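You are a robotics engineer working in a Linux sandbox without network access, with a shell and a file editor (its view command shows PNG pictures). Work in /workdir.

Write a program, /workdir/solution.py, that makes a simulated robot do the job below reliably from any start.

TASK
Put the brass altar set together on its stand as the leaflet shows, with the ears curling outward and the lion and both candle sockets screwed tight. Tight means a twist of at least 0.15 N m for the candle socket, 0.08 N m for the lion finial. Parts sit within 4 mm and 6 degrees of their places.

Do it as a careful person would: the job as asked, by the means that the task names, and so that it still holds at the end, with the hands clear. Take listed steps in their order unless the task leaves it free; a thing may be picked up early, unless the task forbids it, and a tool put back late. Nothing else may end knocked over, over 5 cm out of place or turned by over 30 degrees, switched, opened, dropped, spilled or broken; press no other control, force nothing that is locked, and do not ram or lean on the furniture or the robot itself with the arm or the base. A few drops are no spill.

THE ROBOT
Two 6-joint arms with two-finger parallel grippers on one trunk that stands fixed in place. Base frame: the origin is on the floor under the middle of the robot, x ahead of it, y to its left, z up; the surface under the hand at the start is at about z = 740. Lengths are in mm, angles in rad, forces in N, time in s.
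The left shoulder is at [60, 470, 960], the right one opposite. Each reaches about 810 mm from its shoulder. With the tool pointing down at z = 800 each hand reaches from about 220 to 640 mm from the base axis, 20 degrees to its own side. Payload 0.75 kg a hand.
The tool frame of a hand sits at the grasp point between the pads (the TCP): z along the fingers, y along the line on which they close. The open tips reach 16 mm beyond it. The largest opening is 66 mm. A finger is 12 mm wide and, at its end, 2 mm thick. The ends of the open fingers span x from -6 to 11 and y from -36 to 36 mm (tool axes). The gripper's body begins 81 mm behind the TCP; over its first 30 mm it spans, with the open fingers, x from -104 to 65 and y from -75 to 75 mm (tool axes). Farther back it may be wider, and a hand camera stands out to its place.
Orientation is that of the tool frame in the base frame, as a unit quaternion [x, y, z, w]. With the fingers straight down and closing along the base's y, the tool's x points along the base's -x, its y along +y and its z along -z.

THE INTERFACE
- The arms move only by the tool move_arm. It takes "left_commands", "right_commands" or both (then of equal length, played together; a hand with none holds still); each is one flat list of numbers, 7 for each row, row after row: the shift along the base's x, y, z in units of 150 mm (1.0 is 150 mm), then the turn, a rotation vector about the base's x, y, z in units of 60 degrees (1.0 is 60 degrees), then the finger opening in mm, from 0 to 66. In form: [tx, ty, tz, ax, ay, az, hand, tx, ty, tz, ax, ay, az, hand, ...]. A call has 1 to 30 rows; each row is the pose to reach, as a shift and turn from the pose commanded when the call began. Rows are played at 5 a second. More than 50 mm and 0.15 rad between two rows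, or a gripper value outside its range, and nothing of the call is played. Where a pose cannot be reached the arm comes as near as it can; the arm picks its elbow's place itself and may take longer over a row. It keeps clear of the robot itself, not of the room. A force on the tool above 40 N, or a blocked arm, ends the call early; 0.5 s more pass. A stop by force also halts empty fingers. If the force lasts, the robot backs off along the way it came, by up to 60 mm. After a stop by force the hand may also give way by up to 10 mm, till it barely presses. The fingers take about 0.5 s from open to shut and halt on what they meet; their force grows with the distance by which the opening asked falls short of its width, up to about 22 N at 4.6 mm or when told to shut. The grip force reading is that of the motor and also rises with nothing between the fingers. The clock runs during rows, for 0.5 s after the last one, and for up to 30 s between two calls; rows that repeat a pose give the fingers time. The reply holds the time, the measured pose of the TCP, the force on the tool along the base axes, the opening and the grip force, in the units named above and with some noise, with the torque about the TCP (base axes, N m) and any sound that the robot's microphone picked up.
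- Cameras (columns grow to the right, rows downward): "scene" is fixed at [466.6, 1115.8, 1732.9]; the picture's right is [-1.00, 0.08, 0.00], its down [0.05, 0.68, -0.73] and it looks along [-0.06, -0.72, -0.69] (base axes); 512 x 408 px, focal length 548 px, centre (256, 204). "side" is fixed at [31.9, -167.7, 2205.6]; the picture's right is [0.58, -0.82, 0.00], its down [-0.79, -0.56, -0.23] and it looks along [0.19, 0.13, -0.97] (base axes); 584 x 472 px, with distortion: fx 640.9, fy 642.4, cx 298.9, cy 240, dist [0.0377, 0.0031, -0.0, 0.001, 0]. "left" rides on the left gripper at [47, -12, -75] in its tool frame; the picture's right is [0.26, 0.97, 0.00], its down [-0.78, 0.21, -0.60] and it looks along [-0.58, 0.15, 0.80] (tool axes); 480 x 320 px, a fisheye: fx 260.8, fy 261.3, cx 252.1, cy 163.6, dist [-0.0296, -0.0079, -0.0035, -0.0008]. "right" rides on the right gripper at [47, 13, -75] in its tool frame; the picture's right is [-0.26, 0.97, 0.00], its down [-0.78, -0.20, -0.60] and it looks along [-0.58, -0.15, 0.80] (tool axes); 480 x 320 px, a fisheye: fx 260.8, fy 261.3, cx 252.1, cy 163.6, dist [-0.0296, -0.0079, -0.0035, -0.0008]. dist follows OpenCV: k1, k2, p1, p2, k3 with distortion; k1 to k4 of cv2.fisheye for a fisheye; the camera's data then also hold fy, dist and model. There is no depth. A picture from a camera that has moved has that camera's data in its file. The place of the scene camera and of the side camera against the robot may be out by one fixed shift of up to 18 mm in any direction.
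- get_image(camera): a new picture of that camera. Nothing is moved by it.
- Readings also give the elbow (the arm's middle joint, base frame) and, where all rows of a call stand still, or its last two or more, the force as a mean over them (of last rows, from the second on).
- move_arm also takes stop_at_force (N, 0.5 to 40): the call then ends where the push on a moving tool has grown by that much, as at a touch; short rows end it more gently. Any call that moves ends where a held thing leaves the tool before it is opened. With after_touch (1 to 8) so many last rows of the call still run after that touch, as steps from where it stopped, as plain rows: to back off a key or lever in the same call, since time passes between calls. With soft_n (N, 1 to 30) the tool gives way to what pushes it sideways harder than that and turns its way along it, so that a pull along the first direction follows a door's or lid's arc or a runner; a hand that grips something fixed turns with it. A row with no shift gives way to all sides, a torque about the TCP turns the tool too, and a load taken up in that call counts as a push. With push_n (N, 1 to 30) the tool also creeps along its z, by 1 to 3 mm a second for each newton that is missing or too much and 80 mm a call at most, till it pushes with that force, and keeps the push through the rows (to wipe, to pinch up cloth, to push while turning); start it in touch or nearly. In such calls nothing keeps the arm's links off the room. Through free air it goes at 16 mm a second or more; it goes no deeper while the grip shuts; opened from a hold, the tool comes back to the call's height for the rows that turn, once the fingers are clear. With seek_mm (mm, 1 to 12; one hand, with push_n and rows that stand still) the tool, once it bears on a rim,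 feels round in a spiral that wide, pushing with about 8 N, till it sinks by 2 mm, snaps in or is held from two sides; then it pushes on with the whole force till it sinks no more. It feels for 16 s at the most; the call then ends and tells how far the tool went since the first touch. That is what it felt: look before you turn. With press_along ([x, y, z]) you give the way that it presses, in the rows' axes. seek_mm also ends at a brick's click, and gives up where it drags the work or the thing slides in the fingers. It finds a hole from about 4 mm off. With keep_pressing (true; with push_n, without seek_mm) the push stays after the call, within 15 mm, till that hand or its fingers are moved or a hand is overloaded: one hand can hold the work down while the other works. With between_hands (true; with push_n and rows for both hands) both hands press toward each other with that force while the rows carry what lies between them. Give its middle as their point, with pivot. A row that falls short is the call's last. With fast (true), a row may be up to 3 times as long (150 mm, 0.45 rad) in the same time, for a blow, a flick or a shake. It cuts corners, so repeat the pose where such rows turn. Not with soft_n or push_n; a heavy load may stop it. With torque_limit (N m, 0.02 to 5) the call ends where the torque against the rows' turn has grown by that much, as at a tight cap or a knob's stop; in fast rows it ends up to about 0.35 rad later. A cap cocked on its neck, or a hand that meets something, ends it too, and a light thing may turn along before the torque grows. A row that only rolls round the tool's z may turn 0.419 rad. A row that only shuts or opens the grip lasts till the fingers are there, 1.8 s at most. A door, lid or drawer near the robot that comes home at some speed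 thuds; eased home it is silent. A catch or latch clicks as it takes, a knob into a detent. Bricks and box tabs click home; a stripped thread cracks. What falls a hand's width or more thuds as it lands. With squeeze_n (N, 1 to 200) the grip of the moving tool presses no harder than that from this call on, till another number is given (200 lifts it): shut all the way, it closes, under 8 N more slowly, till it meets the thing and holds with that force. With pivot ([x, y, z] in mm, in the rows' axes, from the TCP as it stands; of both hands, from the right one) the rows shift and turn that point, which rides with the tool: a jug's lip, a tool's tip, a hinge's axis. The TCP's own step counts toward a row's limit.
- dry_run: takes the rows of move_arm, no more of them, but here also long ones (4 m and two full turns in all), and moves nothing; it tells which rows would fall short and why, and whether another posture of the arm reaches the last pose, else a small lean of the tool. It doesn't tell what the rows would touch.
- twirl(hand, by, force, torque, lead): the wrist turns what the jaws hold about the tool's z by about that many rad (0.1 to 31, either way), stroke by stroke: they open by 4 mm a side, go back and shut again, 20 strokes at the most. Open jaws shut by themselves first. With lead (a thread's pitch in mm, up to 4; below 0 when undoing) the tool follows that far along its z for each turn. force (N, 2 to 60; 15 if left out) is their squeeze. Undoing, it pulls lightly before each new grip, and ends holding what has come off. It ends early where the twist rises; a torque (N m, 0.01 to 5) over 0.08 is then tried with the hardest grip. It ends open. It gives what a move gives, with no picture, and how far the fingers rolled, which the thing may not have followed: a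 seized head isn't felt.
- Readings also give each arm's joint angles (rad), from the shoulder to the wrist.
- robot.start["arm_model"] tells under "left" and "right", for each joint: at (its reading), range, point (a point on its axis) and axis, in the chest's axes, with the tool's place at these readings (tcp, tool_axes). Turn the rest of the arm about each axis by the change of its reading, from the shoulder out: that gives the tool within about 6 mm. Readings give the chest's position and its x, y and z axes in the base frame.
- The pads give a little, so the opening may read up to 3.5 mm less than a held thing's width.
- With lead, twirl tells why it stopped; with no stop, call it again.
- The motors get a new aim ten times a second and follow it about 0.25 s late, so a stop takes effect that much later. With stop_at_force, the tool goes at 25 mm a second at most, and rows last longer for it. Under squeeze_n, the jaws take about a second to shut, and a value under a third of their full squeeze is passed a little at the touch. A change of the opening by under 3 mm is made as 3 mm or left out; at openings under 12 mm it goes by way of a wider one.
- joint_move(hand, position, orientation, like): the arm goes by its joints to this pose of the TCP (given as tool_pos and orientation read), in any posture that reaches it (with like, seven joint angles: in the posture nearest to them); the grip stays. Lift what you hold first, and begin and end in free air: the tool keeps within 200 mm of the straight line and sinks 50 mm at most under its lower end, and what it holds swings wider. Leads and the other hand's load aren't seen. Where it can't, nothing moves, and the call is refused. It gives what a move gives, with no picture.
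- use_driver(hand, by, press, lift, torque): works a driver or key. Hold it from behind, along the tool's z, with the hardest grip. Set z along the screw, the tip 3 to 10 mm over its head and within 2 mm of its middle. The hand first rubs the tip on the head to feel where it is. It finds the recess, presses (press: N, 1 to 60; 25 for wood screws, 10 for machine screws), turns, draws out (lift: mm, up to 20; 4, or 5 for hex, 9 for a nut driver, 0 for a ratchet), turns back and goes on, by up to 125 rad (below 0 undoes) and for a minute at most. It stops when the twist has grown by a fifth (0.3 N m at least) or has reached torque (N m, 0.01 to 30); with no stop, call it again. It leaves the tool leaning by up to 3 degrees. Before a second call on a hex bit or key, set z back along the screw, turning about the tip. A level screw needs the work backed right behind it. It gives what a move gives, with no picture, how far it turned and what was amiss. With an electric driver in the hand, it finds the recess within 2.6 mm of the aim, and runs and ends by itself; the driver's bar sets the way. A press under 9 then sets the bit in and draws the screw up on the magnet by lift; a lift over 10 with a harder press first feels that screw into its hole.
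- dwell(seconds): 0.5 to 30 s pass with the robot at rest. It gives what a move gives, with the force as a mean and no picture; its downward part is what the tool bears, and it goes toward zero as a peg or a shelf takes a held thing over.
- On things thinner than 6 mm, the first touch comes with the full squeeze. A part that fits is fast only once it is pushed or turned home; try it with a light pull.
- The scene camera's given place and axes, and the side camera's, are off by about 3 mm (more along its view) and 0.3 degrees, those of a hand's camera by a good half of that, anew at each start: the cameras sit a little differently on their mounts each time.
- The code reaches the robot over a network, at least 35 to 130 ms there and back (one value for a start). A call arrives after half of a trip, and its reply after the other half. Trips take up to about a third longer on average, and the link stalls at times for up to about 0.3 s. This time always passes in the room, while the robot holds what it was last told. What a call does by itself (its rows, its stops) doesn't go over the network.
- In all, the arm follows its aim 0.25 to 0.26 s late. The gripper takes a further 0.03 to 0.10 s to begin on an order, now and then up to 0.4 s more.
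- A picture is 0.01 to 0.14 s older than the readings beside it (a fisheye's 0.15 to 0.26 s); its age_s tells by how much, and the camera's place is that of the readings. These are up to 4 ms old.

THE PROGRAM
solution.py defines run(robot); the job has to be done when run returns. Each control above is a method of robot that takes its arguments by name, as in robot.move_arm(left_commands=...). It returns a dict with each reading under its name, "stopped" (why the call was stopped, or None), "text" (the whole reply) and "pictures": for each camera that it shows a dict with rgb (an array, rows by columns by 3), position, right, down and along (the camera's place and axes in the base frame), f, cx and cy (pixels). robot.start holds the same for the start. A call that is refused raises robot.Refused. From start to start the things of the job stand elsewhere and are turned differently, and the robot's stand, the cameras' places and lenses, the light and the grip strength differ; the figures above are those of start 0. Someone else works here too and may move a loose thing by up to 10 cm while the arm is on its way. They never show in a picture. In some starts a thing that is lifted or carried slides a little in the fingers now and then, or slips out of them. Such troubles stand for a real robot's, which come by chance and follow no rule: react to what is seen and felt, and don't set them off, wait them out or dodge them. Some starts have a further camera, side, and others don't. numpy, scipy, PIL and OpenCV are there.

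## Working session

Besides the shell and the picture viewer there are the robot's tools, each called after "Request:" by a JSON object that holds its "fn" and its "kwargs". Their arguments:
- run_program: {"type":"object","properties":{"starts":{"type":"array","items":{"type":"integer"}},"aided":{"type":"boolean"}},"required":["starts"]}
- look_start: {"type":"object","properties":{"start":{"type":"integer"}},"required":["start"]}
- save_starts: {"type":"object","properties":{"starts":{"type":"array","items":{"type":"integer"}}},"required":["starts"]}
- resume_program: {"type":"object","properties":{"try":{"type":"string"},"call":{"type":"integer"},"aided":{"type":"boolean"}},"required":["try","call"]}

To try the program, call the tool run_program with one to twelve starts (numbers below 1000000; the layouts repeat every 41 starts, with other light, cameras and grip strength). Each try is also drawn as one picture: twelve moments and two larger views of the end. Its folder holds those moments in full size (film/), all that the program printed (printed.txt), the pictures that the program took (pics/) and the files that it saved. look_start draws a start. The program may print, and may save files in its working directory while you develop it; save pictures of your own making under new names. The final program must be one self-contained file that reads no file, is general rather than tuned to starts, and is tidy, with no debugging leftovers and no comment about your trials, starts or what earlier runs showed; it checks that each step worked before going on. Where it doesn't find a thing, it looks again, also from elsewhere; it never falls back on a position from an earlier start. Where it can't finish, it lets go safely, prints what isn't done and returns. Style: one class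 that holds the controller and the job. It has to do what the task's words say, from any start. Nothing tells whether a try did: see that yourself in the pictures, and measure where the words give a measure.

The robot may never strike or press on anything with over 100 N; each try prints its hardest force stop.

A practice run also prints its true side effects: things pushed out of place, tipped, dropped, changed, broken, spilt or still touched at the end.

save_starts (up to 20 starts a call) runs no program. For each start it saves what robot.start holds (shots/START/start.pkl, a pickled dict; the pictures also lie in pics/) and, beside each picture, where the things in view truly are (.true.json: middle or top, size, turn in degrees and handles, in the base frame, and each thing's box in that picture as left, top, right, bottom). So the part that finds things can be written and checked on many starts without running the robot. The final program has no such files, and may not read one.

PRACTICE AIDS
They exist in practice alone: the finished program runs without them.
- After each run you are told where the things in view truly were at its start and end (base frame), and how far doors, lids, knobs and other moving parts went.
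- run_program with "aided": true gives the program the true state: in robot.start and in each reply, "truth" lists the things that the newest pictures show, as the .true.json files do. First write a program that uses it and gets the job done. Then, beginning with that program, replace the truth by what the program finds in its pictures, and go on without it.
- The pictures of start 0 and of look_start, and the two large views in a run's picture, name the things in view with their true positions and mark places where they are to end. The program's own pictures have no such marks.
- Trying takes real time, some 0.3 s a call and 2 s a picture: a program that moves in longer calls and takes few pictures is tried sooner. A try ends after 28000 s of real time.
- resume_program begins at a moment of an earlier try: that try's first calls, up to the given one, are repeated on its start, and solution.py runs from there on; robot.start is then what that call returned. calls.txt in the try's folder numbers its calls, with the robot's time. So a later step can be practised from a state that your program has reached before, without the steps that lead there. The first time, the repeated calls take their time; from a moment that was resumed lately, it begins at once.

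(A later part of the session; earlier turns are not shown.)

```bash
cd /workdir; cat src/g_work.py
```

```text
    # ------------------------------------------------------------ looking

    def survey(self):
        """Pictures of the whole table from both hands."""
        cams = []
        for arm, other in (self.arms, self.arms[::-1]):
            self.swing(other, [REST * MIRROR[other.hand]], opening=66)
            for q in SURVEY * MIRROR[arm.hand]:
                self.swing(arm, [q], opening=66)
                cams.append(self.picture(arm))
        return cams

    def study(self, cams):
        if not self.find_stand(cams):
            raise RuntimeError("the stand isn't to be seen")
        self.search(cams)
        self.reabsorb(cams)
        self.search(cams)
        self.search(cams, split=True)
        self.map_room([self.pose_camera(cam) for cam in cams])

    def follow(self, cams, thing, reach):
        """Fits a thing to the last of these pictures. Where they bear it out clearly better after a shift within a
        reach, it is taken to have shifted. Notes how well they bear it out."""
        before, frame, start = self.belief(), PADS if thing.holder else pose(thing.T[:3, 3]), thing.T
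        self.loosen([thing], 0.02 * SLIDE * bool(thing.holder) if reach is None else 0.07 * reach, frame)
        self.absorb(cams[-1], [thing])
        stay = thing.proof = self.borne_out(cams, thing)
        if reach is None or stay > (0.9 if thing.holder else 0.55):
            return
        best = self.belief()
        self.believe(before)
        carrier, shape = self.tool(thing.holder) if thing.holder else np.eye(4), thing.form.mesh
        views = [self.pose_camera(cam, thing) for cam in cams]
        poses = [best_pose(views, shape, carrier @ start, carrier @ frame, reach, self.rng, 5)[0]]
        poses += [raised(carrier @ start, share * reach[5]) for share in (-1.4, -0.9, -0.45, 0.5, 1.1) if reach[5] > 2]
        if thing.holder:
            poses += [carrier @ about(frame, pose(turn=(0, side * reach[1], 0))) @ start for side in (-0.5, 0.5)]
        for T in poses:
            self.believe(before)
            self.put(thing, inverse(carrier) @ T, np.minimum(0.2 * reach, spread(3, 1.5)), thing.holder, frame)
            for cam in cams:
                self.absorb(cam, [thing])
            proof = self.borne_out(cams, thing)
            if proof > max(stay + 0.1 + 0.13 / len(cams), thing.proof, 0.25):
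                thing.proof, best = proof, self.belief()
        self.believe(best)
        if thing.proof > stay: self.say("shifted", thing.kind, round(stay, 2), round(thing.proof, 2), twist_of(inverse(frame) @ thing.T @ inverse(start) @ frame) / spread(1, 1))  # dev

    def look(self, arm, thing=None, reach=None, also=()):
        """Takes a picture and learns from it; a thing may be sought in it within a reach. A loose thing that several
        pictures in a row don't show has been moved."""
        cam = self.picture(arm)
        self.absorb(cam, [other for other in self.things if other is not thing])
        if thing:
            self.follow([*also, cam], thing, reach)
        for other in self.things:
            if not (other is thing or other.lost or other.holder or other.seat or other.fit is None):
                other.missed = (other.missed + 1) * (other.fit < 0.15 and self.borne_out([cam], other) < 0.1)
                if other.missed > 2:
                    self.lose(other)
                    if other is self.stand:
                        raise RuntimeError("the stand has been moved")
        return cam

    def lose(self, thing):
        """Notes that a thing isn't where it was. The rack and what stands in it are lost together."""
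        self.say("lost", thing.kind, thing.T[:3, 3])  # dev
        rack = self.rack
        racked = [rack] + [other for other in self.things[2:] if not (other.lost or other.holder or rack.lost)
                           and (abs(carry(inverse(rack.T), other.T[:3, 3])) < (100, 20, 12)).all()]
        for other in racked if any(thing is other for other in racked) else [thing]:
            other.lost = True
        self.unseat(thing)

    def seek(self, thing):
        """Looks for a lost thing round the place where it was last, then all over the table, and then closely at
        whatever shows its colour."""
        cams, free = [], [arm for arm in self.arms if not arm.held]

        def seen_near(x, y):
            spot, lines = np.array([x, y, TABLE_Z + 20]), []
            for arm in sorted(free, key=lambda arm: length(SHOULDER[arm.hand][:3, 3] - spot)):
                self.park(self.other(arm))
                for steep in (1.0, 0.75, 0.75):
                    q = self.viewpoint(arm, [spot], lines[-2:], steep, 260.0)
                    if q is not None:
                        self.travel(arm, q, 66)
                        cams.append(self.look(arm))
                        lines.append(unit((spot - cams[-1].T[:3, 3]) * [1, 1, 0]))
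                if self.found(cams, thing):
                    return True
            return False

        if thing.T[0, 3] and seen_near(*thing.T[:2, 3]):
            return
        for arm in free[::-1]:
            self.park(self.other(arm))
            for q in SURVEY * MIRROR[arm.hand]:
                if self.route(arm, q, 66)[0] > -8:
                    self.travel(arm, q, 66)
                    cams.append(self.look(arm))
            if self.found(cams, thing):
                return
        blobs = self.blobs([self.pose_camera(cam) for cam in cams], (thing.form.stuff,), 7, False)
        if not any(seen_near(*blob.middle) for blob in sorted(blobs, key=lambda blob: -len(blob.cells))[:4]):
            raise RuntimeError(f"the {thing.kind} isn't to be seen")

    def found(self, cams, thing):
        for split in (False, True):
            if cams and thing.lost:
                self.search(cams, split)
        if not thing.lost: self.say("found", thing.kind, thing.T[:3, 3], "lean", round(lean_of(thing.T) / DEG))  # dev
        return not thing.lost

    # ------------------------------------------------------------ taking and placing

    def move(self, arm, *goals, **options):
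        """A straight move that has to get there."""
        stopped = self.line(arm, *goals, **options)
        if stopped or length(self.tool(arm)[:3, 3] - goals[-1][:3, 3]) > 9:
            raise RuntimeError(f"the {arm.hand} hand was stopped short")

    def settle(self, arm, target, within, tries=3):
        """Brings the tool to a pose, as closely as its readings tell."""
        for _ in range(tries):
            miss = twist_of(inverse(target) @ self.tool(arm))
            if length(miss[3:]) < within and length(miss[:3]) < 1.2 * within * DEG:
                break
            self.move(arm, target, speed=12.0)

    def leave(self, arm):
        """Takes a hand out of the narrow place that it is in."""
        steps, arm.way_out = arm.way_out, []
        goals = list(itertools.accumulate(steps, lambda T, step: raised(T, *step), initial=self.tool(arm)))[1:]
        if goals:
            self.line(arm, *goals, speed=10.0)

    def reach_for(self, arm, thing, grasp, width, up):
        """Brings the open fingers round a thing, to the tool pose grasp in its frame, and looks at it on the way."""
        reach = spread((0, 0, 15 * (thing.form.turns < 3)), (12, 12, 0))
        reach = SLIDE if thing.holder else 0.3 * reach if thing.seat else reach
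        known, back = self.where(thing), 35 if up else 45
        self.travel(arm, self.joints(arm, raised(known @ grasp, up, back)), opening_for(width))
        self.look(arm, thing, reach)
        self.say("near", thing.kind, round(thing.proof, 2), thing.fit and round(thing.fit, 2), "moved", twist_of(inverse(known) @ self.where(thing)) / spread(1, 1))  # dev
        self.check_place(thing, 0.35)
        self.settle(arm, raised(self.where(thing) @ grasp, up, back), 2.5)
        arm.way_out = [(up, back)]
        self.move(arm, self.where(thing) @ grasp, speed=10.0)
        self.look(arm, thing, 0.4 * reach)
        self.say("at", round(thing.proof, 2), thing.fit and round(thing.fit, 2), "off", twist_of(inverse(self.where(thing) @ grasp) @ self.tool(arm)) / spread(1, 1))  # dev
        self.check_place(thing, 0.1)
        self.settle(arm, self.where(thing) @ grasp, 1.0, 2)

    def check_place(self, thing, least):
        """Checks that the last picture has shown a thing at its place, by its edges and its colour."""
        if not thing.holder and thing.fit is not None and thing.proof + 0.5 * thing.fit < least:
            self.lose(thing)
            raise RuntimeError(f"the {thing.kind} is no longer where it was")

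    def shut(self, arm, thing, hold):
        """Shuts the fingers on a thing, and checks by their gap that they have it."""
        before = self.tool(arm)  # dev
        self.fingers(arm, 0)
        self.say("gap", arm.gap, "of", hold.width, "moved", twist_of(inverse(before) @ self.tool(arm))[3:])  # dev
        if not hold.least < arm.gap < hold.width + 6.5:
            raise RuntimeError(f"the fingers missed the {thing.kind}")

    def take_over(self, arm, thing, hold):
        """Notes that a thing now rides in the fingers, which have centred it."""
        T = inverse(self.tool(arm)) @ self.where(thing)
        T = at(y=-carry(T, hold.point)[1]) @ T
        self.put(thing, T, spread((1.0, 1.5, 2.0), (0.8, 0.3, 0.6)), arm, pose(carry(T, hold.point)))
        arm.held, arm.hold, arm.first_gap, arm.misses = thing, hold, arm.gap, 0

    def unseat(self, thing):
        if thing.seat:
            thing.seat.thing, thing.seat.done, thing.seat = None, False, None

    def left_behind(self, cam, thing, start):
        """Whether a picture shows a thing that was to be lifted rather at its start, with the fingers higher up on
        it."""
        before, holder, proof = self.belief(), thing.holder, thing.proof
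        if clearance(self.where(thing), np.r_[holder.hold.point, 1][None], placed(thing.form.solids, start)) > 0:
            return False
        self.set_down(thing, start, 3.0)
        self.follow([cam], thing, spread((2, 2, 0), (12, 12, 0)))
        if thing.proof > max(proof, 0.2) + 0.15:
            return True
        self.believe(before)
        thing.holder, thing.proof = holder, proof
        return False

    def pick(self, arm, thing, hold):
        costs, places = self.pick_costs(arm, thing, [hold])
        grasp = inverse(thing.T) @ places[costs.argmin()] @ hold.T
        self.park(self.other(arm))
        self.shunned.append((thing, arm, hold))
        self.reach_for(arm, thing, grasp, hold.width, 35)
        self.shut(arm, thing, hold)
        start, seat = thing.T, thing.seat
        self.take_over(arm, thing, hold)
        self.unseat(thing)
        arm.way_out = [((seat.rise if seat else 15) + 20, 0)]
        if seat and seat.snug:
            return self.release(arm, seat)
        self.leave(arm)
        cam = self.look(arm, thing, SLIDE)
        self.say("held", round(thing.proof, 2), "in hand", twist_of(grasp @ thing.T) / spread(1, 1), "gap", arm.gap)  # dev
        if thing.proof < 0.4 and self.left_behind(cam, thing, start):
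            arm.held, arm.way_out = None, [(35, 35)]
            raise RuntimeError(f"the {thing.kind} slid through the fingers")
        self.shunned.pop()

    def slide(self, arm, thing, hold, turn, place):
        """Drags a thing to another place on the table, with most of its weight on the hand."""
        self.park(self.other(arm))
        self.shunned.append((thing, arm, hold))
        self.reach_for(arm, thing, turn @ hold.T, hold.width, 35)
        self.shut(arm, thing, hold)
        start, grasp = self.tool(arm), inverse(thing.T) @ self.tool(arm)
        arm.press = -6.0 * thing.form.kg
        self.line(arm, raised(start, 2), raised(place @ grasp, 2), speed=8.0, learn=False)
        self.say("slid", twist_of(inverse(place) @ self.tool(arm) @ inverse(grasp)) / spread(1, 1), "F", arm.force, "gap", arm.gap)  # dev
        arm.press, end = 0.0, self.tool(arm)
        self.line(arm, raised(end, start[2, 3] - end[2, 3] - 1), speed=5.0, learn=False)
        self.fingers(arm, opening_for(hold.width))
        T, known = self.tool(arm) @ inverse(grasp), thing.T
        self.set_down(thing, at(*T[:2, 3], known[2, 3], yaw_of(T @ inverse(known))) @ pose(-known[:3, 3]) @ known, 4.0)
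        self.leave(arm)
        self.look(arm, thing, spread((0, 0, 20), (15, 15, 0)))
        self.say("dragged", round(thing.proof, 2), twist_of(inverse(place) @ thing.T) / spread(1, 1))  # dev
        self.shunned.pop()

    def hand_over(self, arm, T, hold):
        """Holds a thing out at a pose, where the other hand takes it."""
        thing, taker = arm.held, self.other(arm)
        self.park(taker)
        self.travel(arm, self.joints(arm, T @ inverse(thing.T)))
        self.look(arm, thing, SLIDE)
        self.settle(arm, T @ inverse(thing.T), 3.0)
        self.reach_for(taker, thing, hold.T, hold.width, 0)
        self.shut(taker, thing, hold)
        taker.way_out, arm.way_out, arm.held = [], [(0, 45)], None
        self.take_over(taker, thing, hold)
        self.fingers(arm, opening_for(arm.hold.width))
        self.look(arm, thing, SLIDE)
        self.leave(arm)
        self.look(taker, thing, SLIDE)
        self.say("taken", round(thing.proof, 2), "in hand", twist_of(hold.T @ thing.T) / spread(1, 1), "gap", taker.gap)  # dev

    def offset(self, thing, seat):
        """Where a thing's foot is against its seat, along the base's axes."""
        return self.where(thing)[:3, 3] - self.goal(seat)[:3, 3]

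    def over(self, seat, thing, height):
        """The tool pose that has the held thing at a height over its seat."""
        return raised(self.goal(seat) @ seat.turn @ inverse(thing.T), height)

    def align(self, arm, seat, lines):
        """Brings the held thing just over its seat's mouth, while the other hand watches from the side, across
        the lines of sight that have been used."""
        thing, viewer = arm.held, self.other(arm)
        self.look(arm, thing, SLIDE)
        self.settle(arm, self.over(seat, thing, seat.rise + 7), 1.5, 2)
        own = self.look(arm, thing)
        foot = self.where(thing)[:3, 3]
        points = [foot + 4 * UP, foot - 11 * UP, carry(self.where(thing), thing.form.mesh.middle)]
        lines += [] if lines else [unit(foot - own.T[:3, 3])]
        q = self.viewpoint(viewer, points, lines[-2:], 0.3) if seat.base else None
        if q is not None:
            self.travel(viewer, q, 66)
            before, proof = self.offset(thing, seat), thing.proof  # dev
            cam = self.look(viewer, thing, SLIDE, [own])
            lines.append(unit(foot - cam.T[:3, 3]))
            self.say("view", round(proof, 2), round(thing.proof, 2), length(foot - cam.T[:3, 3]).round(), "cos", (lines[-1] @ lines[0]).round(2), "changed", self.offset(thing, seat) - before)  # dev
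        for attempt in range(6):
            self.move(arm, *(self.over(seat, thing, seat.rise + gap) for gap in (10, 3)), speed=5.0, rest=3)
            self.look(arm if q is None or attempt % 2 else viewer, thing)
< truncated lines 281-358 >
...):
        """Opens the fingers. A thing that is in its seat comes to rest there, within its play."""
        thing, T, doubt = arm.held, self.where(arm.held), spread(2, 1.5)
        if seat.base:
            offset = self.offset(thing, seat)
            shift = np.r_[offset[:2] / max(1, length(offset[:2]) / 1.5), max(offset[2], 0) if seat.snug else seat.rest]
            T = at(*self.goal(seat)[:3, 3] + shift, yaw_of(T))
            tilt = 1.5 if thing.kind in ("ear", "candle") else 0.2
            doubt = spread((tilt, tilt, 1.5 * (thing.form.turns < 3)), (0.9, 0.9, 0.4 + seat.snug))
            thing.seat, seat.thing, seat.turned, seat.run = seat, thing, 0.0, 0.0
        arm.held = None
        self.put(thing, T, doubt, frame=pose(T[:3, 3]))
        self.jog(seat)
        self.fingers(arm, opening_for(arm.hold.width))

    def jog(self, seat):
        """Allows that the things under a seat have been pushed about in their play, together and singly."""
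        bases = self.bases_of(seat)
        for base in bases:
            self.loosen([base], spread((0.03, 0.03, 0.2 * (base.form.turns < 3)), (0.2, 0.2, 0.03)))
        stack = sorted((base for base in bases if base.kind != "stand"), key=lambda base: base.T[2, 3])
        if stack:
            self.loosen(stack, spread((0.15, 0.15, 0.6 * (stack[0].form.turns < 3)), (0.5, 0.5, 0.03)))

    def sits(self, seat, arm):
        """Whether a part is seen to sit in its seat. In doubt, a hand looks at it from elsewhere."""
        thing, lines = seat.thing, []
        for _ in range(3):
            offset, upright = self.offset(thing, seat), lean_of(thing.T) < 5 * DEG
            if thing.proof > 0.2 and upright and length(offset[:2]) < 3.5 and offset[2] < seat.rest + 3:
                return True
            top = carry(thing.T, thing.form.mesh.V.max(0) * UP)
            q = self.viewpoint(arm, [top], lines, 0.5) if len(lines) < 2 else None
            if q is not None:
                self.travel(arm, q, 66)
                lines.append(unit(top - self.look(arm, thing, spread(6, 6)).T[:3, 3]))
                self.say("checked", thing.kind, round(thing.proof, 2), self.offset(thing, seat), round(lean_of(thing.T) / DEG, 1))  # dev
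        if thing.proof < 0.2:
            self.lose(thing)
        return False

    # ------------------------------------------------------------ screwing

    def turn(self, arm, axis, angle, speed, **options):
        """Turns the tool clockwise about an upright axis. Returns why it stopped and how far it turned."""
        start = self.tool(arm)
        way = self.joints(arm, about(axis, at(yaw=-np.linspace(0, angle, 60))) @ start)
        stopped = self.play(arm, self.paced(arm, np.unwrap(way, axis=0), speed), learn=False, **options)
        return stopped, (20 * DEG - yaw_of(self.tool(arm) @ inverse(start))) % (2 * np.pi) - 20 * DEG

    def stroke(self, arm, thing, span, left, drags, steps, need):
        """Turns a gripped part by up to an angle while pressing on it. It goes in small steps, so many at first and
        whenever the twist rises. Drags collects the wrist's twists while the part runs freely. Returns the angle,
        and the twist if the part took what is needed with nothing left of its thread: a leaning hand may bind
        earlier."""
        thread, axis, start = thing.form.thread, pose(thing.T[:3, 3]), self.tool(arm)[2, 3]
        turned, twists, borne, firm = 0.0, [], [0.0, 0.0], False
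        press, late = thread.press[0] + 3 * bool(steps), left < span + 180 * DEG
        while span - turned > 3 * DEG and not firm:
            arm.press = min(press + 2 * sum(twist > 0.08 for twist in twists), thread.press[1])
            if steps:
                stopped, angle = self.turn(arm, axis, 3.5 * DEG, 12.0, rest=1)
            else:
                stopped, angle = self.turn(arm, axis, min(span - turned, 180 * DEG), 38.0, rest=1,
                                           torque_limit=0.07 if late else 0.2)
            along = -self.tool(arm)[:3, 2]
            turned += angle
            twists.append((arm.torque @ along - np.median(drags)) / along[2])
            borne.append(min(twists[-1], thread.purchase * (arm.force[2] + 8)))
            ended = turned > left - 10 * DEG
            firm = twists[-1] > 0.45 or ended and np.mean(borne[-3:]) > need
            self.say("turned", round(turned / DEG), "of", round(left / DEG), "twist", round(twists[-1], 2), "F", arm.force[2], "gap", arm.gap, "z", round(self.tool(arm)[2, 3] - axis[2, 3], 1))  # dev
            if (stopped and "torque" not in stopped or arm.gap < thread.holds[0].width - 5
                    or self.tool(arm)[2, 3] < start - 9):
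                break
            if not stopped and not steps and not late:
                drags.append(arm.torque @ along)
            steps = 3 if stopped or twists[-1] > 0.07 else max(steps - 1, 0)
        arm.press = 0.0
        self.play(arm, arm.q[None], learn=False, rest=1)
        return turned, max(borne[-1], np.mean(borne[-3:])) if firm and ended else 0.0

    def thread_left(self, seat):
        """The most that a part may still have to run down its thread. One that faces a way shows it exactly. The
        longer the hand has turned beyond the thread's length, the sooner its end is believed."""
        turns = seat.thing.form.thread.turns
        if seat.thing.form.turns == 1:
            seat.run -= wrap(seat.run + yaw_of(inverse(self.goal(seat) @ seat.turn) @ seat.thing.T))
        return 2 * np.pi * turns - seat.run - np.interp(seat.turned - turns, (0.5, 1.5), (0, 30 * DEG))

    def on_thread(self, seat):
        """Whether a part stands on its thread and, if it has been turned for a while, has gone down it."""
        if not (seat.thing and seat.thing.form.thread):
            return False
        offset = self.offset(seat.thing, seat)
        return length(offset[:2]) < 8 if offset[2] < seat.rest - 1 else length(offset[:2]) < 3.5 and seat.turned < 3

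    def screw(self, seat):
        """Screws the part that stands on its thread down, stroke by stroke, until it takes a firm twist at the
        thread's end, and does so again with a new grip. There a whole candlestick turns along, which limits the
        twist."""
        thing, thread, faces = seat.thing, seat.thing.form.thread, seat.thing.form.turns == 1
        arm, hold, yaws = self.best_stroke(seat)
        self.say("screw", arm.hand, "pitch", np.round(lean_of(hold.T @ DOWN) / DEG), "span", round((yaws[0] - yaws[-1]) / DEG))  # dev
        self.park(self.other(arm))
        drags, firm, binds, last, reach = [0.1], 0, 0, None, spread((0, 0, 25 * faces), (2, 2, 2))
        limit = max(seat.turned, thread.turns) + 2
        while firm < 2:
            if seat.turned > limit or binds > 2 or not self.on_thread(seat):
                raise RuntimeError(f"the {thing.kind} doesn't get tight")
            first = 0
            if thread.flats is not None:
                off = abs(wrap(yaws[:-6, None] - yaw_of(thing.T) - thread.flats, np.pi)).min(1)
                first = np.argmin(np.maximum(off, 8 * DEG) + 0.12 * (yaws[0] - yaws[:-6]))
            poses = pose(thing.T[:3, 3]) @ at(yaw=yaws) @ hold.T
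            if last is not None:
                way = self.joints(arm, poses[first:max(last, first) + 1][::-1])
                self.swing(arm, way, 42.0)
                self.look(arm, thing, reach)
                self.say("stroke", "off", self.offset(thing, seat), "yaw", round(yaw_of(thing.T) / DEG), "total", round(seat.turned * 360), "left", round(self.thread_left(seat) / DEG), "proof", round(thing.proof, 2))  # dev
                self.settle(arm, pose(thing.T[:3, 3]) @ at(yaw=yaws[first]) @ hold.T, 1.2, 2)
            else:
                self.reach_for(arm, thing, inverse(thing.T) @ poses[first], hold.width + 2, 35)
            self.shut(arm, thing, hold)
            left, beyond = self.thread_left(seat), seat.turned - thread.turns
            angle, twist = self.stroke(arm, thing, yaws[first] - yaws[-1], left, drags, 5 * (left < 30 * DEG),
                                       np.interp(beyond, (0.3, 0.9), thread.firm))
            firm = firm * (angle < 50 * DEG or beyond > 0.2) + (twist > 0)
            binds = (binds + 1) * (angle < 15 * DEG and not twist)
            self.fingers(arm, opening_for(hold.width + 2), 2)
            last = min(first + int(angle / (5 * DEG)), len(yaws) - 1)
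            run = np.clip(angle - LOST_MOTION * (not faces), 0, max(left, 0))
            seat.turned, seat.run = seat.turned + max(angle, 20 * DEG) / (2 * np.pi), seat.run + run
            thing.T = thing.T @ at(z=-run / (2 * np.pi), yaw=-run * faces)
            self.loosen([thing], spread((0.2, 0.2, 8 * faces), (0.5, 0.5, 0.25)))
            self.jog(seat)
        self.leave(arm)
        self.look(arm, thing, reach)
        self.say("tight", "total", round(seat.turned * 360), "off", self.offset(thing, seat), "yaw", round(yaw_of(thing.T) / DEG), "left", round(self.thread_left(seat) / DEG, 1))  # dev
        home = self.thread_left(seat) < 5 * DEG or not faces
        seat.done = self.sits(seat, arm) and self.offset(thing, seat)[2] < 2 and home
        if seat.done:
            print(f"The {thing.kind} went down {seat.run / (2 * np.pi):.2f} turns and took {twist:.2f} N m.")

    # ------------------------------------------------------------ the job

    def next_leg(self, seats):
        """A thing for one of these seats, which are for one kind of part, and its first leg."""
        things = [thing for thing in self.all_of(seats[0].kind) if not (thing.seat and thing.seat.done or thing.lost)]
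        legs = [[self.plan(thing, seat, relay=False) for seat in seats] for thing in things]
        pairings = [list(zip(range(len(things)), order)) for order in itertools.permutations(range(len(seats)))]
        pairs = min(pairings, key=lambda pairs: sum(min(legs[t][s].cost, 12) for t, s in pairs))
        t, s = min(pairs, key=lambda pair: (not things[pair[0]].holder, not things[pair[0]].seat,
                                            legs[pair[0]][pair[1]].cost))
        return things[t], self.plan(things[t], seats[s]) if legs[t][s].cost > RELAY_COST + 1.5 else legs[t][s]

    def carry_out(self, thing, leg):
        """Takes a thing along a leg of its way, unless it sits so in the fingers that the leg needs a new plan."""
        if leg.cost == np.inf and thing.holder:
            return self.put_aside(thing.holder)
        if leg.cost == np.inf:
            raise RuntimeError(f"no hand can bring the {thing.kind} to its place")
        self.say("leg", thing.kind, leg.arm.hand, "cost", round(leg.cost, 2), "pitch", np.round(lean_of(leg.hold.T @ DOWN) / DEG), "width", leg.hold.width, "swap" if hasattr(leg, "swap") else "slide" if hasattr(leg, "slide") else "relay" if leg.seat.base is None else "")  # dev
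        if hasattr(leg, "slide"):
            return self.slide(leg.arm, thing, leg.hold, *leg.slide)
        picked = not thing.holder
        if picked:
            self.pick(leg.arm, thing, leg.hold)
        if not thing.holder:
            return
        if hasattr(leg, "swap"):
            self.hand_over(leg.arm, *leg.swap)
        elif not picked or self.seat_costs(leg.arm, thing, leg.seat, [self.grip_on(thing)]).min() < leg.cost + 2:
            self.place(leg.arm, leg.seat)

    def hemmed_in(self):
        """A loose thing that the parts before it would put out of reach, and its leg to a better place."""
        for thing in self.things[2:]:
            if not (thing.lost or thing.seat or thing.kind == "ear"):
                last = max(k for k, seat in enumerate(self.seats) if seat.kind == thing.kind)
                ghosts = [entry for seat in self.seats[:last] if not seat.thing
                          for entry in placed(KINDS[seat.kind].solids, self.goal(seat))]
                holds = thing.form.holds
                with self.supposing(ghosts):
                    later = min((self.pick_costs(arm, thing, holds)[0].min(1) + [hold.cost for hold in holds]).min()
                                for arm in self.arms)
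                leg = self.plan(thing, None, ghosts=ghosts) if later > 4.5 and ghosts else None
                if leg and leg.cost < later + RELAY_COST:
                    return thing, leg
        return None

    def step(self):
        """Does the next piece of the job."""
        if self.room is None:
            return self.study(self.survey())
        kind = next(seat.kind for seat in self.seats if not seat.done)
        seats = [seat for seat in self.seats if seat.kind == kind and not seat.done]
        held = next((arm.held for arm in self.arms if arm.held), None)
        needed = {seat.kind for seat in self.seats if not seat.done}
        lost = [thing for thing in self.things if thing.lost and thing.kind in needed]
        loose = [seat for seat in seats if self.on_thread(seat)]
        self.mark(kind)  # dev
        if self.stand.lost:
            self.seek(self.stand)
        elif held:
            self.carry_out(*(self.next_leg(seats) if held.kind == kind else (held, self.plan(held, None))))
        elif lost:
            self.seek(lost[0])
        elif loose:
            self.screw(loose[0])
        else:
            self.carry_out(*(kind in ("burner", "foot") and self.hemmed_in() or self.next_leg(seats)))

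    def recover(self):
        """Brings the hands out of where something went wrong."""
        for arm in self.arms:
            arm.press = 0.0
            if not arm.held and arm.opening < 1:
                self.fingers(arm, opening_for(max(arm.gap, arm.hold.width if arm.hold else 0)))
            self.leave(arm)

    def attempt(self, action):
        """Gets the hands free and does something. Returns whether that went well."""
        try:
            self.recover()
            action()
            return True
        except (RuntimeError, ValueError, self.robot.Refused) as mishap:
            print(f"Setback: {mishap}.")
            self.say("SETBACK", mishap)  # dev
            return False

    def stand_back(self):
        """Sets down what is still held and takes both hands away."""
        for arm in self.arms:
            while arm.held:
                self.carry_out(arm.held, self.plan(arm.held, None))
        for arm in self.arms:
            self.park(arm)

    def work(self):
        most, tries = 0, 0
        while tries < TRIES and not all(seat.done for seat in self.seats):
            self.attempt(self.step)
            done = sum(seat.done for seat in self.seats)
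            most, tries = max(most, done), (tries + 1) * (done <= most)
        if self.room is not None:
            any(self.attempt(self.stand_back) for _ in range(3))
        undone = [seat.kind for seat in self.seats if not seat.done]
        print("Not done: " + ", ".join(undone) + "." if undone else "The altar set is together.")


def run(robot):
    AltarJob(robot).work()
```

```bash
cd /workdir; sed -n 278,362p src/g_work.py
```

```text
        for attempt in range(6):
            self.move(arm, *(self.over(seat, thing, seat.rise + gap) for gap in (10, 3)), speed=5.0, rest=3)
            self.look(arm if q is None or attempt % 2 else viewer, thing)
            self.say("hover", self.offset(thing, seat) - seat.rise * UP, "lean", (lean_of(self.where(thing)) / DEG).round(1))  # dev
            miss, tilt = length(self.offset(thing, seat)[:2]), lean_of(inverse(self.goal(seat)) @ self.where(thing))
            if miss < seat.play * (1 + 0.1 * attempt) and tilt < (1.3 + 0.2 * attempt) * DEG:
                break

    def lower(self, arm, seat, height, speed):
        """Aims the held thing at a height over its seat, and returns the height that it is seen at."""
        thing = arm.held
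        self.line(arm, self.over(seat, thing, height), speed=speed, learn=False)
        self.jog(seat)
        self.look(arm, thing, SLIDE)
        self.say("lowered", "off", self.offset(thing, seat), "lean", round(lean_of(self.where(thing)) / DEG, 1), "press", arm.press, "F", arm.force, "proof", round(thing.proof, 2))  # dev
        return self.offset(thing, seat)[2]

    def place(self, arm, seat):
        """Sets the held thing into its seat, or down on the table."""
        thing, lines, depth = arm.held, [], seat.rise - seat.rest
        holds = [self.grip_on(thing)]
        costs = self.seat_costs(arm, thing, seat, holds) + self.sway(arm, thing, seat, holds, self.where(thing))
        seat.turn = self.turns_at(seat, thing)[costs[0].argmin()]
        self.park(self.other(arm))
        self.travel(arm, self.joints(arm, self.over(seat, thing, seat.rise + 20)))
        for _ in range(4):
            arm.way_out = [(max(25, seat.rise + 15), 0)]
            self.align(arm, seat, lines)
            height = self.lower(arm, seat, seat.rise - min(9, depth + 3), 3.0)
            if not seat.base or height < seat.rise - min(3, depth / 2):
                self.park(self.other(arm))
                if depth < 7 or seat.snug or any(self.lower(arm, seat, -push, 8.0) < push / 2 + 3 for push in (3, 8)):
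                    return self.release(arm, seat)
            self.line(arm, self.over(seat, thing, seat.rise + 8), speed=6.0, learn=False)
        arm.way_out, arm.misses = [(20, 0)], arm.misses + 1
        raise RuntimeError(f"the {thing.kind} doesn't go in")

    def press_home(self, arm, seat):
        """Presses the held thing straight down into a snug seat, harder whenever it sticks."""
        height, arm.press = self.offset(arm.held, seat)[2], 4.0
        for _ in range(10):
            if height < 1.5 or arm.press > 25:
                break
            before, height = height, self.lower(arm, seat, max(height - 4, -2), 3.0)
            arm.press += 4.0 * (height > before - 2.5)
        arm.press = 0.0
        self.play(arm, arm.q[None], learn=False)
        if height > seat.rise - 3:
            raise RuntimeError(f"the {arm.held.kind} doesn't go in")

    def release(self, arm, seat):
        """Leaves the held thing in the seat that it has entered, and checks that it sits."""
        thing = arm.held
        if seat.snug:
            self.press_home(arm, seat)
        self.let_go(arm, seat)
        arm.way_out = [(35, 35)]
        self.leave(arm)
        self.look(arm, thing, spread(6, 6))
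        self.say("left", "off", twist_of(inverse(self.goal(seat) @ seat.turn) @ self.where(thing)) / spread(1, 1), "proof", round(thing.proof, 2))  # dev
        arm.way_out = [(seat.rise - 30, 0)] * (seat.rise > 30)
        self.leave(arm)
        if seat.base:
            seat.done = self.sits(seat, arm) and not thing.form.thread
            seat.turn = at(yaw=yaw_of(inverse(self.goal(seat)) @ thing.T))
        elif thing.proof < 0.3:
            self.lose(thing)

    def put_aside(self, arm):
        """Lets go of a thing just over a free spot of the table, in the lowest attitude that the hand can manage."""
        thing, count = arm.held, 3000
        spots = self.rng.choice(self.spare_places(thing, 40)[:, :3, 3], count)
        poses = pose(spots, Rotation.from_quat(self.rng.normal(size=(count, 4))).as_rotvec())
        poses = raised(poses, TABLE_Z + 4 - carry(poses, thing.form.balls[:, :3])[..., 2].min(1))
        costs = self.grip_costs(arm, thing, poses[None], [self.grip_on(thing)], 15, keep=400)[0, 0]
        if costs.min() == np.inf:
            raise RuntimeError(f"there is no place for the {thing.kind}")
        self.place(arm, spot_at(poses[np.argmin(costs + 0.1 * carry(poses, thing.form.mesh.middle)[:, 2])]))
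        self.lose(thing)

    def let_go(self, arm, seat):
        """Opens the fingers. A thing that is in its seat comes to rest there, within its play."""
        thing, T, doubt = arm.held, self.where(arm.held), spread(2, 1.5)
        if seat.base:
            offset = self.offset(thing, seat)
```

```bash
cd /workdir; sed -n 1,290p src/e_job.py
```

```text
from b_see import *
from d_parts import *

# ---------------------------------------------------------------- the controller and the job

ARM_DOUBT = np.r_[np.array([1.2, 0.6, 0.7, 3.2, 2.5, 3.0]) * DEG, spread((0.4, 0.5, 0.05), (7, 3.5, 1.2)),
                  spread(0.25, (1.5, 1.5, 2.8))]  # joints' zeros, the shoulder's mount, the camera's mount
ROUNDING = 0.032 * DEG  # of the joints' readings
COUNTS = {"stand": 1, "rack": 1, "burner": 1, "ear": 2, "lid": 1, "lion": 1, "foot": 2, "baluster": 2, "catcher": 2,
          "sleeve": 2, "socket": 2, "candle": 2}
RELAY_COST = 2.5
TRIES = 18  # steps and setbacks for one part
HEAVY = 0.2  # kg
LOST_MOTION = 12 * DEG  # by which a screwed part may lag the hand in one stroke
PADS = at(2.5, 0, 10)
SLIDE = spread((2, 15, 3), (7, 0.7, 7))  # how far a thing may shift between the pads
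CELL = 4.0
GRID = np.stack(np.meshgrid(np.arange(100, 1000, CELL), np.arange(-700, 850, CELL), indexing="ij"), -1)


class AltarJob:
    """Holds what is known of the arms and the parts, moves the arms and does the job."""

    def __init__(self, robot):
        self.robot = robot
        self.rng = np.random.default_rng(1)
        self.arms = [Rec(hand=hand, span=np.arange(24) + 24 * i, error=np.zeros(24), held=None, hold=None,
                         read=np.zeros(6), opening=66.0, press=0.0, way_out=[], misses=0, trim=np.zeros(12),
                         trim_cov=np.diag(np.full(18, 0.07 * DEG) ** 2))
                     for i, hand in enumerate(HANDS)]
        kinds = [kind for kind, count in COUNTS.items() for _ in range(count)]
        self.things = [Rec(kind=kind, form=KINDS[kind], span=np.arange(6) + 48 + 6 * i, T=np.eye(4), holder=None,
                           lost=True, seat=None, fit=None, proof=0.0, missed=0) for i, kind in enumerate(kinds)]
        self.cov = np.diag(np.r_[ARM_DOUBT, np.zeros(6), ARM_DOUBT, np.zeros(6), np.ones(6 * len(kinds))] ** 2)
        self.stand, self.rack = self.things[:2]
        self.seats = seats_on(self.stand)
        self.room, self.bare, self.ghosts, self.shunned = None, None, [], []
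        self.note(robot.start)
        for arm in self.arms:
            arm.mount = inverse(self.tool(arm)) @ read_camera(robot.start["pictures"][arm.hand]).given
            self.forget_aim(arm)

    def all_of(self, kind):
        return [thing for thing in self.things if thing.kind == kind]

    # ------------------------------------------------------------ readings and motion

    def note(self, reply):
        """Keeps the readings of a reply. The tool's place refines the rounded joint angles."""
        for arm in self.arms:
            q = np.array(reply[arm.hand + "_joint angles"])[JOINTS] * SENSE[arm.hand]
            if abs(q - arm.read).max() > 0.04 * DEG:
                links = frames(SHOULDER[arm.hand], q)
                J = (adjoint(pose(-links[-1][:3, 3])) @ joint_twists(links))[3:]
                miss = np.array(reply[arm.hand + "_tool_pos"]) - links[-1][:3, 3]
                arm.read, arm.q = q, q + J.T @ np.linalg.solve(J @ J.T + 1e5 * np.eye(3), miss)
                self.new_stance(arm)
            arm.gap, arm.squeeze = reply[arm.hand + "_finger_gap"], reply[arm.hand + "_grip_force"]
            arm.force = np.array(reply.get(arm.hand + "_mean force", reply[arm.hand + "_ft_force"]))
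            arm.torque = np.array(reply[arm.hand + "_torque"])
        return reply

    def new_stance(self, arm):
        """Forgets what pictures have told of the rounding of an arm's readings."""
        span = arm.span[18:]
        arm.error[18:], self.cov[span], self.cov[:, span] = 0, 0, 0
        self.cov[span, span] = ROUNDING ** 2

    def links(self, arm, q=None, error=None):
        """Where the links truly are at these readings."""
        error = arm.error if error is None else error
        return frames(SHOULDER[arm.hand] @ nudge(error[6:12]), (arm.q if q is None else q) + error[:6] + error[18:])

    def tool(self, arm, q=None):
        return self.links(arm, q)[-1]

    def joints(self, arm, T):
        """The readings at which the tool truly has these poses."""
        return joints_for(inverse(SHOULDER[arm.hand] @ nudge(arm.error[6:12])) @ T, 1) - arm.error[:6]

    def where(self, thing):
        return thing.T if thing.holder is None else self.tool(thing.holder) @ thing.T

    def give(self, arm, q):
        """How far the joints sag at these angles, and how far they trail their aim when they slide."""
        torques = weight_torques(q, (arm.held.form.kg if arm.held else 0.0) - arm.press / 9.81)
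        return SAG * torques + arm.trim[:6], np.maximum(friction_band(torques) + arm.trim[6:], 0.03 * DEG)

    def aimed(self, arm):
        """The joint angles that the motors aim at."""
        options = [joints_for(inverse(SHOULDER[arm.hand]) @ arm.aim, flip) for flip in (1, -1)]
        q = min(options, key=lambda option: abs(option - arm.q).sum())
        swing = q[3] - arm.q[3] if abs(arm.q[4]) < 8 * DEG else 0.0
        return q + np.array([0, 0, 0, -1, 0, 1]) * swing

    def send(self, arm, aims, opening=None, **options):
        """Plays tool poses, as the robot reckons them, row by row. Returns why it stopped, if it did."""
        arm.opening = arm.opening if opening is None else float(np.clip(opening, 0, 66))
        for first in range(0, len(aims), 30):
            chunk = aims[first:first + 30]
            rows = np.c_[(chunk[:, :3, 3] - arm.aim[:3, 3]) / 150,
                         twist_of(chunk @ inverse(arm.aim))[:, :3] / (60 * DEG), np.full(len(chunk), arm.opening)]
            reply = self.note(self.robot.move_arm(**{arm.hand + "_commands": rows.ravel().tolist()}, **options))
            arm.aim = chunk[-1]
            if reply["stopped"] or "out of reach" in reply["text"]:
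                self.forget_aim(arm)
                self.say("stopped:", (reply["stopped"] or reply["text"].split("out of reach")[1])[:90])  # dev
                if arm.held and "left the tool" in reply["text"]:
                    self.note(self.robot.dwell(seconds=1.0))
                self.check_grip(arm)
                return reply["stopped"] or "out of reach"
        self.check_grip(arm)
        return None

    def check_grip(self, arm):
        thing = arm.held
        if thing and arm.gap < 0.33 * arm.first_gap:
            thing.T, thing.holder, thing.lost, arm.held = self.where(thing), None, True, None
            raise RuntimeError(f"the {thing.kind} slipped out of the fingers")

    def forget_aim(self, arm):
        """After a call that moved the aim by itself, takes it to be where the arm would rest as it stands."""
        arm.press = 0.0
        arm.aim = frames(SHOULDER[arm.hand], arm.q - self.give(arm, arm.q)[0])[-1]
        arm.trim_cov[12:, 12:] += np.diag(spread(1.0, 5.0) ** 2)

    def play(self, arm, path, opening=None, learn=True, rest=2, **options):
        """Takes the joints through rows of angles, aiming past them by their sag and friction."""
        path = np.r_[arm.q[None], path]
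        sag, band = self.give(arm, path)
        sides = [np.clip((self.aimed(arm) - arm.q + sag[0]) / band[0], -1, 1)]
        for step in np.diff(path, axis=0):
            sides.append(np.clip(sides[-1] + step / (0.07 * DEG), -1, 1))
        aims = frames(SHOULDER[arm.hand], (path - sag + np.array(sides) * band)[1:])[-1]
        starts = np.r_[arm.aim[None], aims[:-1]]
        steps = twist_of(inverse(starts) @ aims)
        counts = 1 + np.maximum(length(steps[:, :3]) / 0.145, length(steps[:, 3:]) / 48).astype(int)
        rows = [between(start, aim, np.arange(1, n + 1) / n) for start, aim, n in zip(starts, aims, counts)]
        stopped = self.send(arm, np.concatenate(rows + [aims[[-1] * rest]]), opening, **options)
        arm.trim_cov[:6, :6] += np.diag(np.minimum(0.002 * abs(path[-1] - path[0]) + 0.005 * DEG, 0.07 * DEG) ** 2)
        if learn and not stopped and abs(arm.q - path[-1]).max() < 5 * DEG:
            sliding = (abs(sides[-1]) > 0.99) & (abs(path[-1] - path[max(0, len(path) - 4)]) > 0.25 * DEG)
            self.learn(arm, arm.q - path[-1], sides[-1], np.where(sliding, 0.04 * DEG, 0.6 * band[-1]))
        return stopped

    def learn(self, arm, miss, sides, loose):
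        """Corrects the joints' sag and friction, and the aim that the robot holds, by how far a move missed."""
        links = frames(SHOULDER[arm.hand], arm.q)
        J = adjoint(pose(-links[-1][:3, 3])) @ joint_twists(links)
        J[:3] = links[-1][:3, :3].T @ J[:3]
        spill = np.linalg.pinv(J)
        H = np.c_[np.eye(6), -np.diag(sides), spill]
        noise = spill * spread(0.13, 0.45) ** 2 @ spill.T + np.diag(loose ** 2)
        gain = arm.trim_cov @ H.T @ np.linalg.inv(H @ arm.trim_cov @ H.T + noise)
        change = gain @ miss
        arm.trim, arm.aim = arm.trim + change[:12], pose(change[15:]) @ arm.aim @ pose(turn=change[12:15])
        arm.trim_cov -= gain @ H @ arm.trim_cov

    def paced(self, arm, way, speed):
        """Rows along a dense way of joint angles, at a speed in mm a row, eased at both ends."""
        poses = self.tool(arm, way)
        moves = twist_of(inverse(poses[:-1]) @ poses[1:])
        effort = np.max([length(moves[:, 3:]), 310 * length(moves[:, :3]), 200 * abs(np.diff(way, axis=0)).max(1)], 0)
        marks = np.r_[0, np.cumsum(effort + 1e-6)]
        count = 1
        while True:
            pace = np.minimum(np.minimum(0.4 * np.arange(1, count + 1), 0.2 * np.arange(count, 0, -1) ** 1.5), 1)
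            if pace.sum() * speed >= marks[-1]:
                spots = np.cumsum(pace) / pace.sum() * marks[-1]
                return np.stack([np.interp(spots, marks, column) for column in way.T], -1)
            count += 1

    def line(self, arm, *goals, speed=20.0, **options):
        """Takes the tool straight from each true pose to the next."""
        poses = [between(*ends, np.linspace(0, 1, 25)) for ends in zip((self.tool(arm), *goals), goals)]
        way = np.unwrap(self.joints(arm, np.concatenate(poses)), axis=0)
        return self.play(arm, self.paced(arm, np.clip(way, LOWER, UPPER), speed), **options)

    def swing(self, arm, stops, speed=36.0, **options):
        """Takes the joints straight from each set of angles to the next."""
        stops = np.array([arm.q, *stops])
        marks = np.linspace(0, len(stops) - 1, 60 * len(stops))
        way = np.stack([np.interp(marks, np.arange(len(stops)), column) for column in stops.T], -1)
        stopped = self.play(arm, self.paced(arm, way, speed), **options)
        if not stopped and abs(arm.q - stops[-1]).max() > 25 * DEG:
            self.say("REPOSE", arm.q / DEG, stops / DEG)  # dev
            self.repose(arm, stops[-1])
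        return stopped

    def repose(self, arm, q):
        """Goes to these joint angles where rows have left the wrist in another posture."""
        T, like = frames(SHOULDER[arm.hand], q)[-1], np.zeros(7)
        like[JOINTS] = q * SENSE[arm.hand]
        try:
            self.note(self.robot.joint_move(hand=arm.hand, position=T[:3, 3].tolist(), like=like.tolist(),
                                            orientation=Rotation.from_matrix(T[:3, :3]).as_quat().tolist()))
        except self.robot.Refused:
            return
        arm.aim = T
        self.play(arm, q[None], learn=False, rest=2)

    def fingers(self, arm, opening, rows=3, **options):
        return self.send(arm, arm.aim[None].repeat(rows, 0), opening, **options)

    # ------------------------------------------------------------ the filter

    def picture(self, arm):
        cam = read_camera(self.robot.get_image(camera=arm.hand)["pictures"][arm.hand])
        links = frames(SHOULDER[arm.hand], arm.q)
        J = adjoint(inverse(links[-1])) @ joint_twists(links) / spread(0.03, 0.1)[:, None]
        miss = twist_of(inverse(links[-1]) @ cam.given @ inverse(arm.mount)) / spread(0.03, 0.1)
        arm.q = arm.q + np.linalg.solve(J.T @ J + np.eye(6) / (0.05 * DEG) ** 2, J.T @ miss)
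        cam.arm, cam.stances = arm, [Rec(arm=a, q=a.q, gap=a.gap, read=a.read) for a in (arm, self.other(arm))]
        return self.pose_camera(cam)

    def pose_camera(self, cam, without=None):
        """Gives a picture its camera's true pose, and the bodies that may hide something in it."""
        tools = [self.tool(stance.arm, stance.q) for stance in cam.stances]
        cam.T = tools[0] @ cam.arm.mount @ nudge(cam.arm.error[12:18])
        back = inverse(cam.T)
        cam.bodies = [(finger, back @ tool @ at(y=side * stance.gap / 2))
                      for tool, stance in zip(tools, cam.stances) for finger, side in zip(FINGERS, (1, -1))]
        cam.bodies += [(t.form.mesh, back @ self.where(t)) for t in self.things if not t.lost and t is not without]
        return cam

    def put(self, thing, T, doubt, holder=None, frame=None):
        """Sets a thing's pose, in the base frame or in a tool's, and the doubt of it in a frame."""
        frame = pose(carry(T, thing.form.mesh.middle * UP)) if frame is None else frame
        A = adjoint(inverse(T) @ frame) * doubt
        self.cov[thing.span], self.cov[:, thing.span] = 0, 0
        self.cov[np.ix_(thing.span, thing.span)] = A @ A.T + 1e-12 * np.eye(6)
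        thing.T, thing.holder, thing.lost, thing.missed = T, holder, False, 0

    def loosen(self, things, doubt, frame=None):
        """Allows that some things have moved a little as one, in a frame or about the foot of the first."""
        frame = pose(things[0].T[:3, 3]) if frame is None else frame
        A = np.concatenate([adjoint(inverse(thing.T) @ frame) * doubt for thing in things])
        span = np.concatenate([thing.span for thing in things])
        self.cov[np.ix_(span, span)] += A @ A.T

    def belief(self):
        return self.cov.copy(), [arm.error.copy() for arm in self.arms], [(thing.T, thing.fit) for thing in self.things]

    def believe(self, belief):
        self.cov = belief[0].copy()
        for arm, error in zip(self.arms, belief[1]):
            arm.error = error.copy()
        for thing, entry in zip(self.things, belief[2]):
            thing.T, thing.fit = entry

    def in_view(self, cam, things, y):
        """The fingers and things in the camera's frame after the change y of the filter's state and of each body's
        own misfit; and how their twists follow y."""
        arm, carriers, entries = cam.arm, {None: (np.eye(4), np.zeros((6, len(y))))}, []
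        for stance in cam.stances:
            hand, span = stance.arm.hand, stance.arm.span
            links, moves = self.links(stance.arm, stance.q, stance.arm.error + y[span]), np.zeros((6, len(y)))
            moves[:, span[:6]] = moves[:, span[18:]] = joint_twists(links)
            moves[:, span[6:12]] = adjoint(SHOULDER[hand])
            carriers[hand] = links[-1], moves
            entries += [(finger, hand, at(y=side * stance.gap / 2), None) for finger, side in zip(FINGERS, (1, -1))]
        entries += [(t.form.mesh, t.holder and t.holder.hand, t.T @ nudge(y[t.span]), t.span) for t in things]
        tool, eye_moves = carriers[arm.hand][0], carriers[arm.hand][1].copy()
        eye = tool @ arm.mount @ nudge((arm.error + y[arm.span])[12:18])
        eye_moves[:, arm.span[12:18]] = adjoint(eye)
        bodies, blocks = [], []
        for index, (shape, hand, T, span) in enumerate(entries):
            T, own = carriers[hand][0] @ T, len(self.cov) + 6 * index + np.arange(6)
            block = adjoint(inverse(T)) @ (carriers[hand][1] - eye_moves)
            block[:, own] = np.eye(6)
            if span is not None:
                block[:, span] = np.eye(6)
            bodies.append((shape, inverse(eye) @ T @ nudge(y[own])))
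            blocks.append(block)
        return bodies, np.concatenate(blocks)

    @staticmethod
    def misfit(cam, shape, T, floor):
        """The covariance of the twist by which a body's outline may seem to be off in one picture."""
        sight = shape.middle - inverse(T)[:3, 3]
        pixel = length(sight) / cam.f[0]
        shift = floor + 0.2 * pixel
        A = adjoint(pose(shape.middle)) * np.r_[np.full(3, shift / shape.radius), np.full(3, shift)]
        depth = np.r_[0, 0, 0, sight * 0.25 * pixel / shape.radius]
        return A @ A.T + np.outer(depth, depth)

    def absorb(self, cam, only=None, turn=(0, 0, 0), with_fingers=False):
        """Corrects the arms' errors and the things' poses by the edges in a picture, or by those of some things."""
        stale = cam.stances[0].read is not cam.arm.read
        if stale:
```

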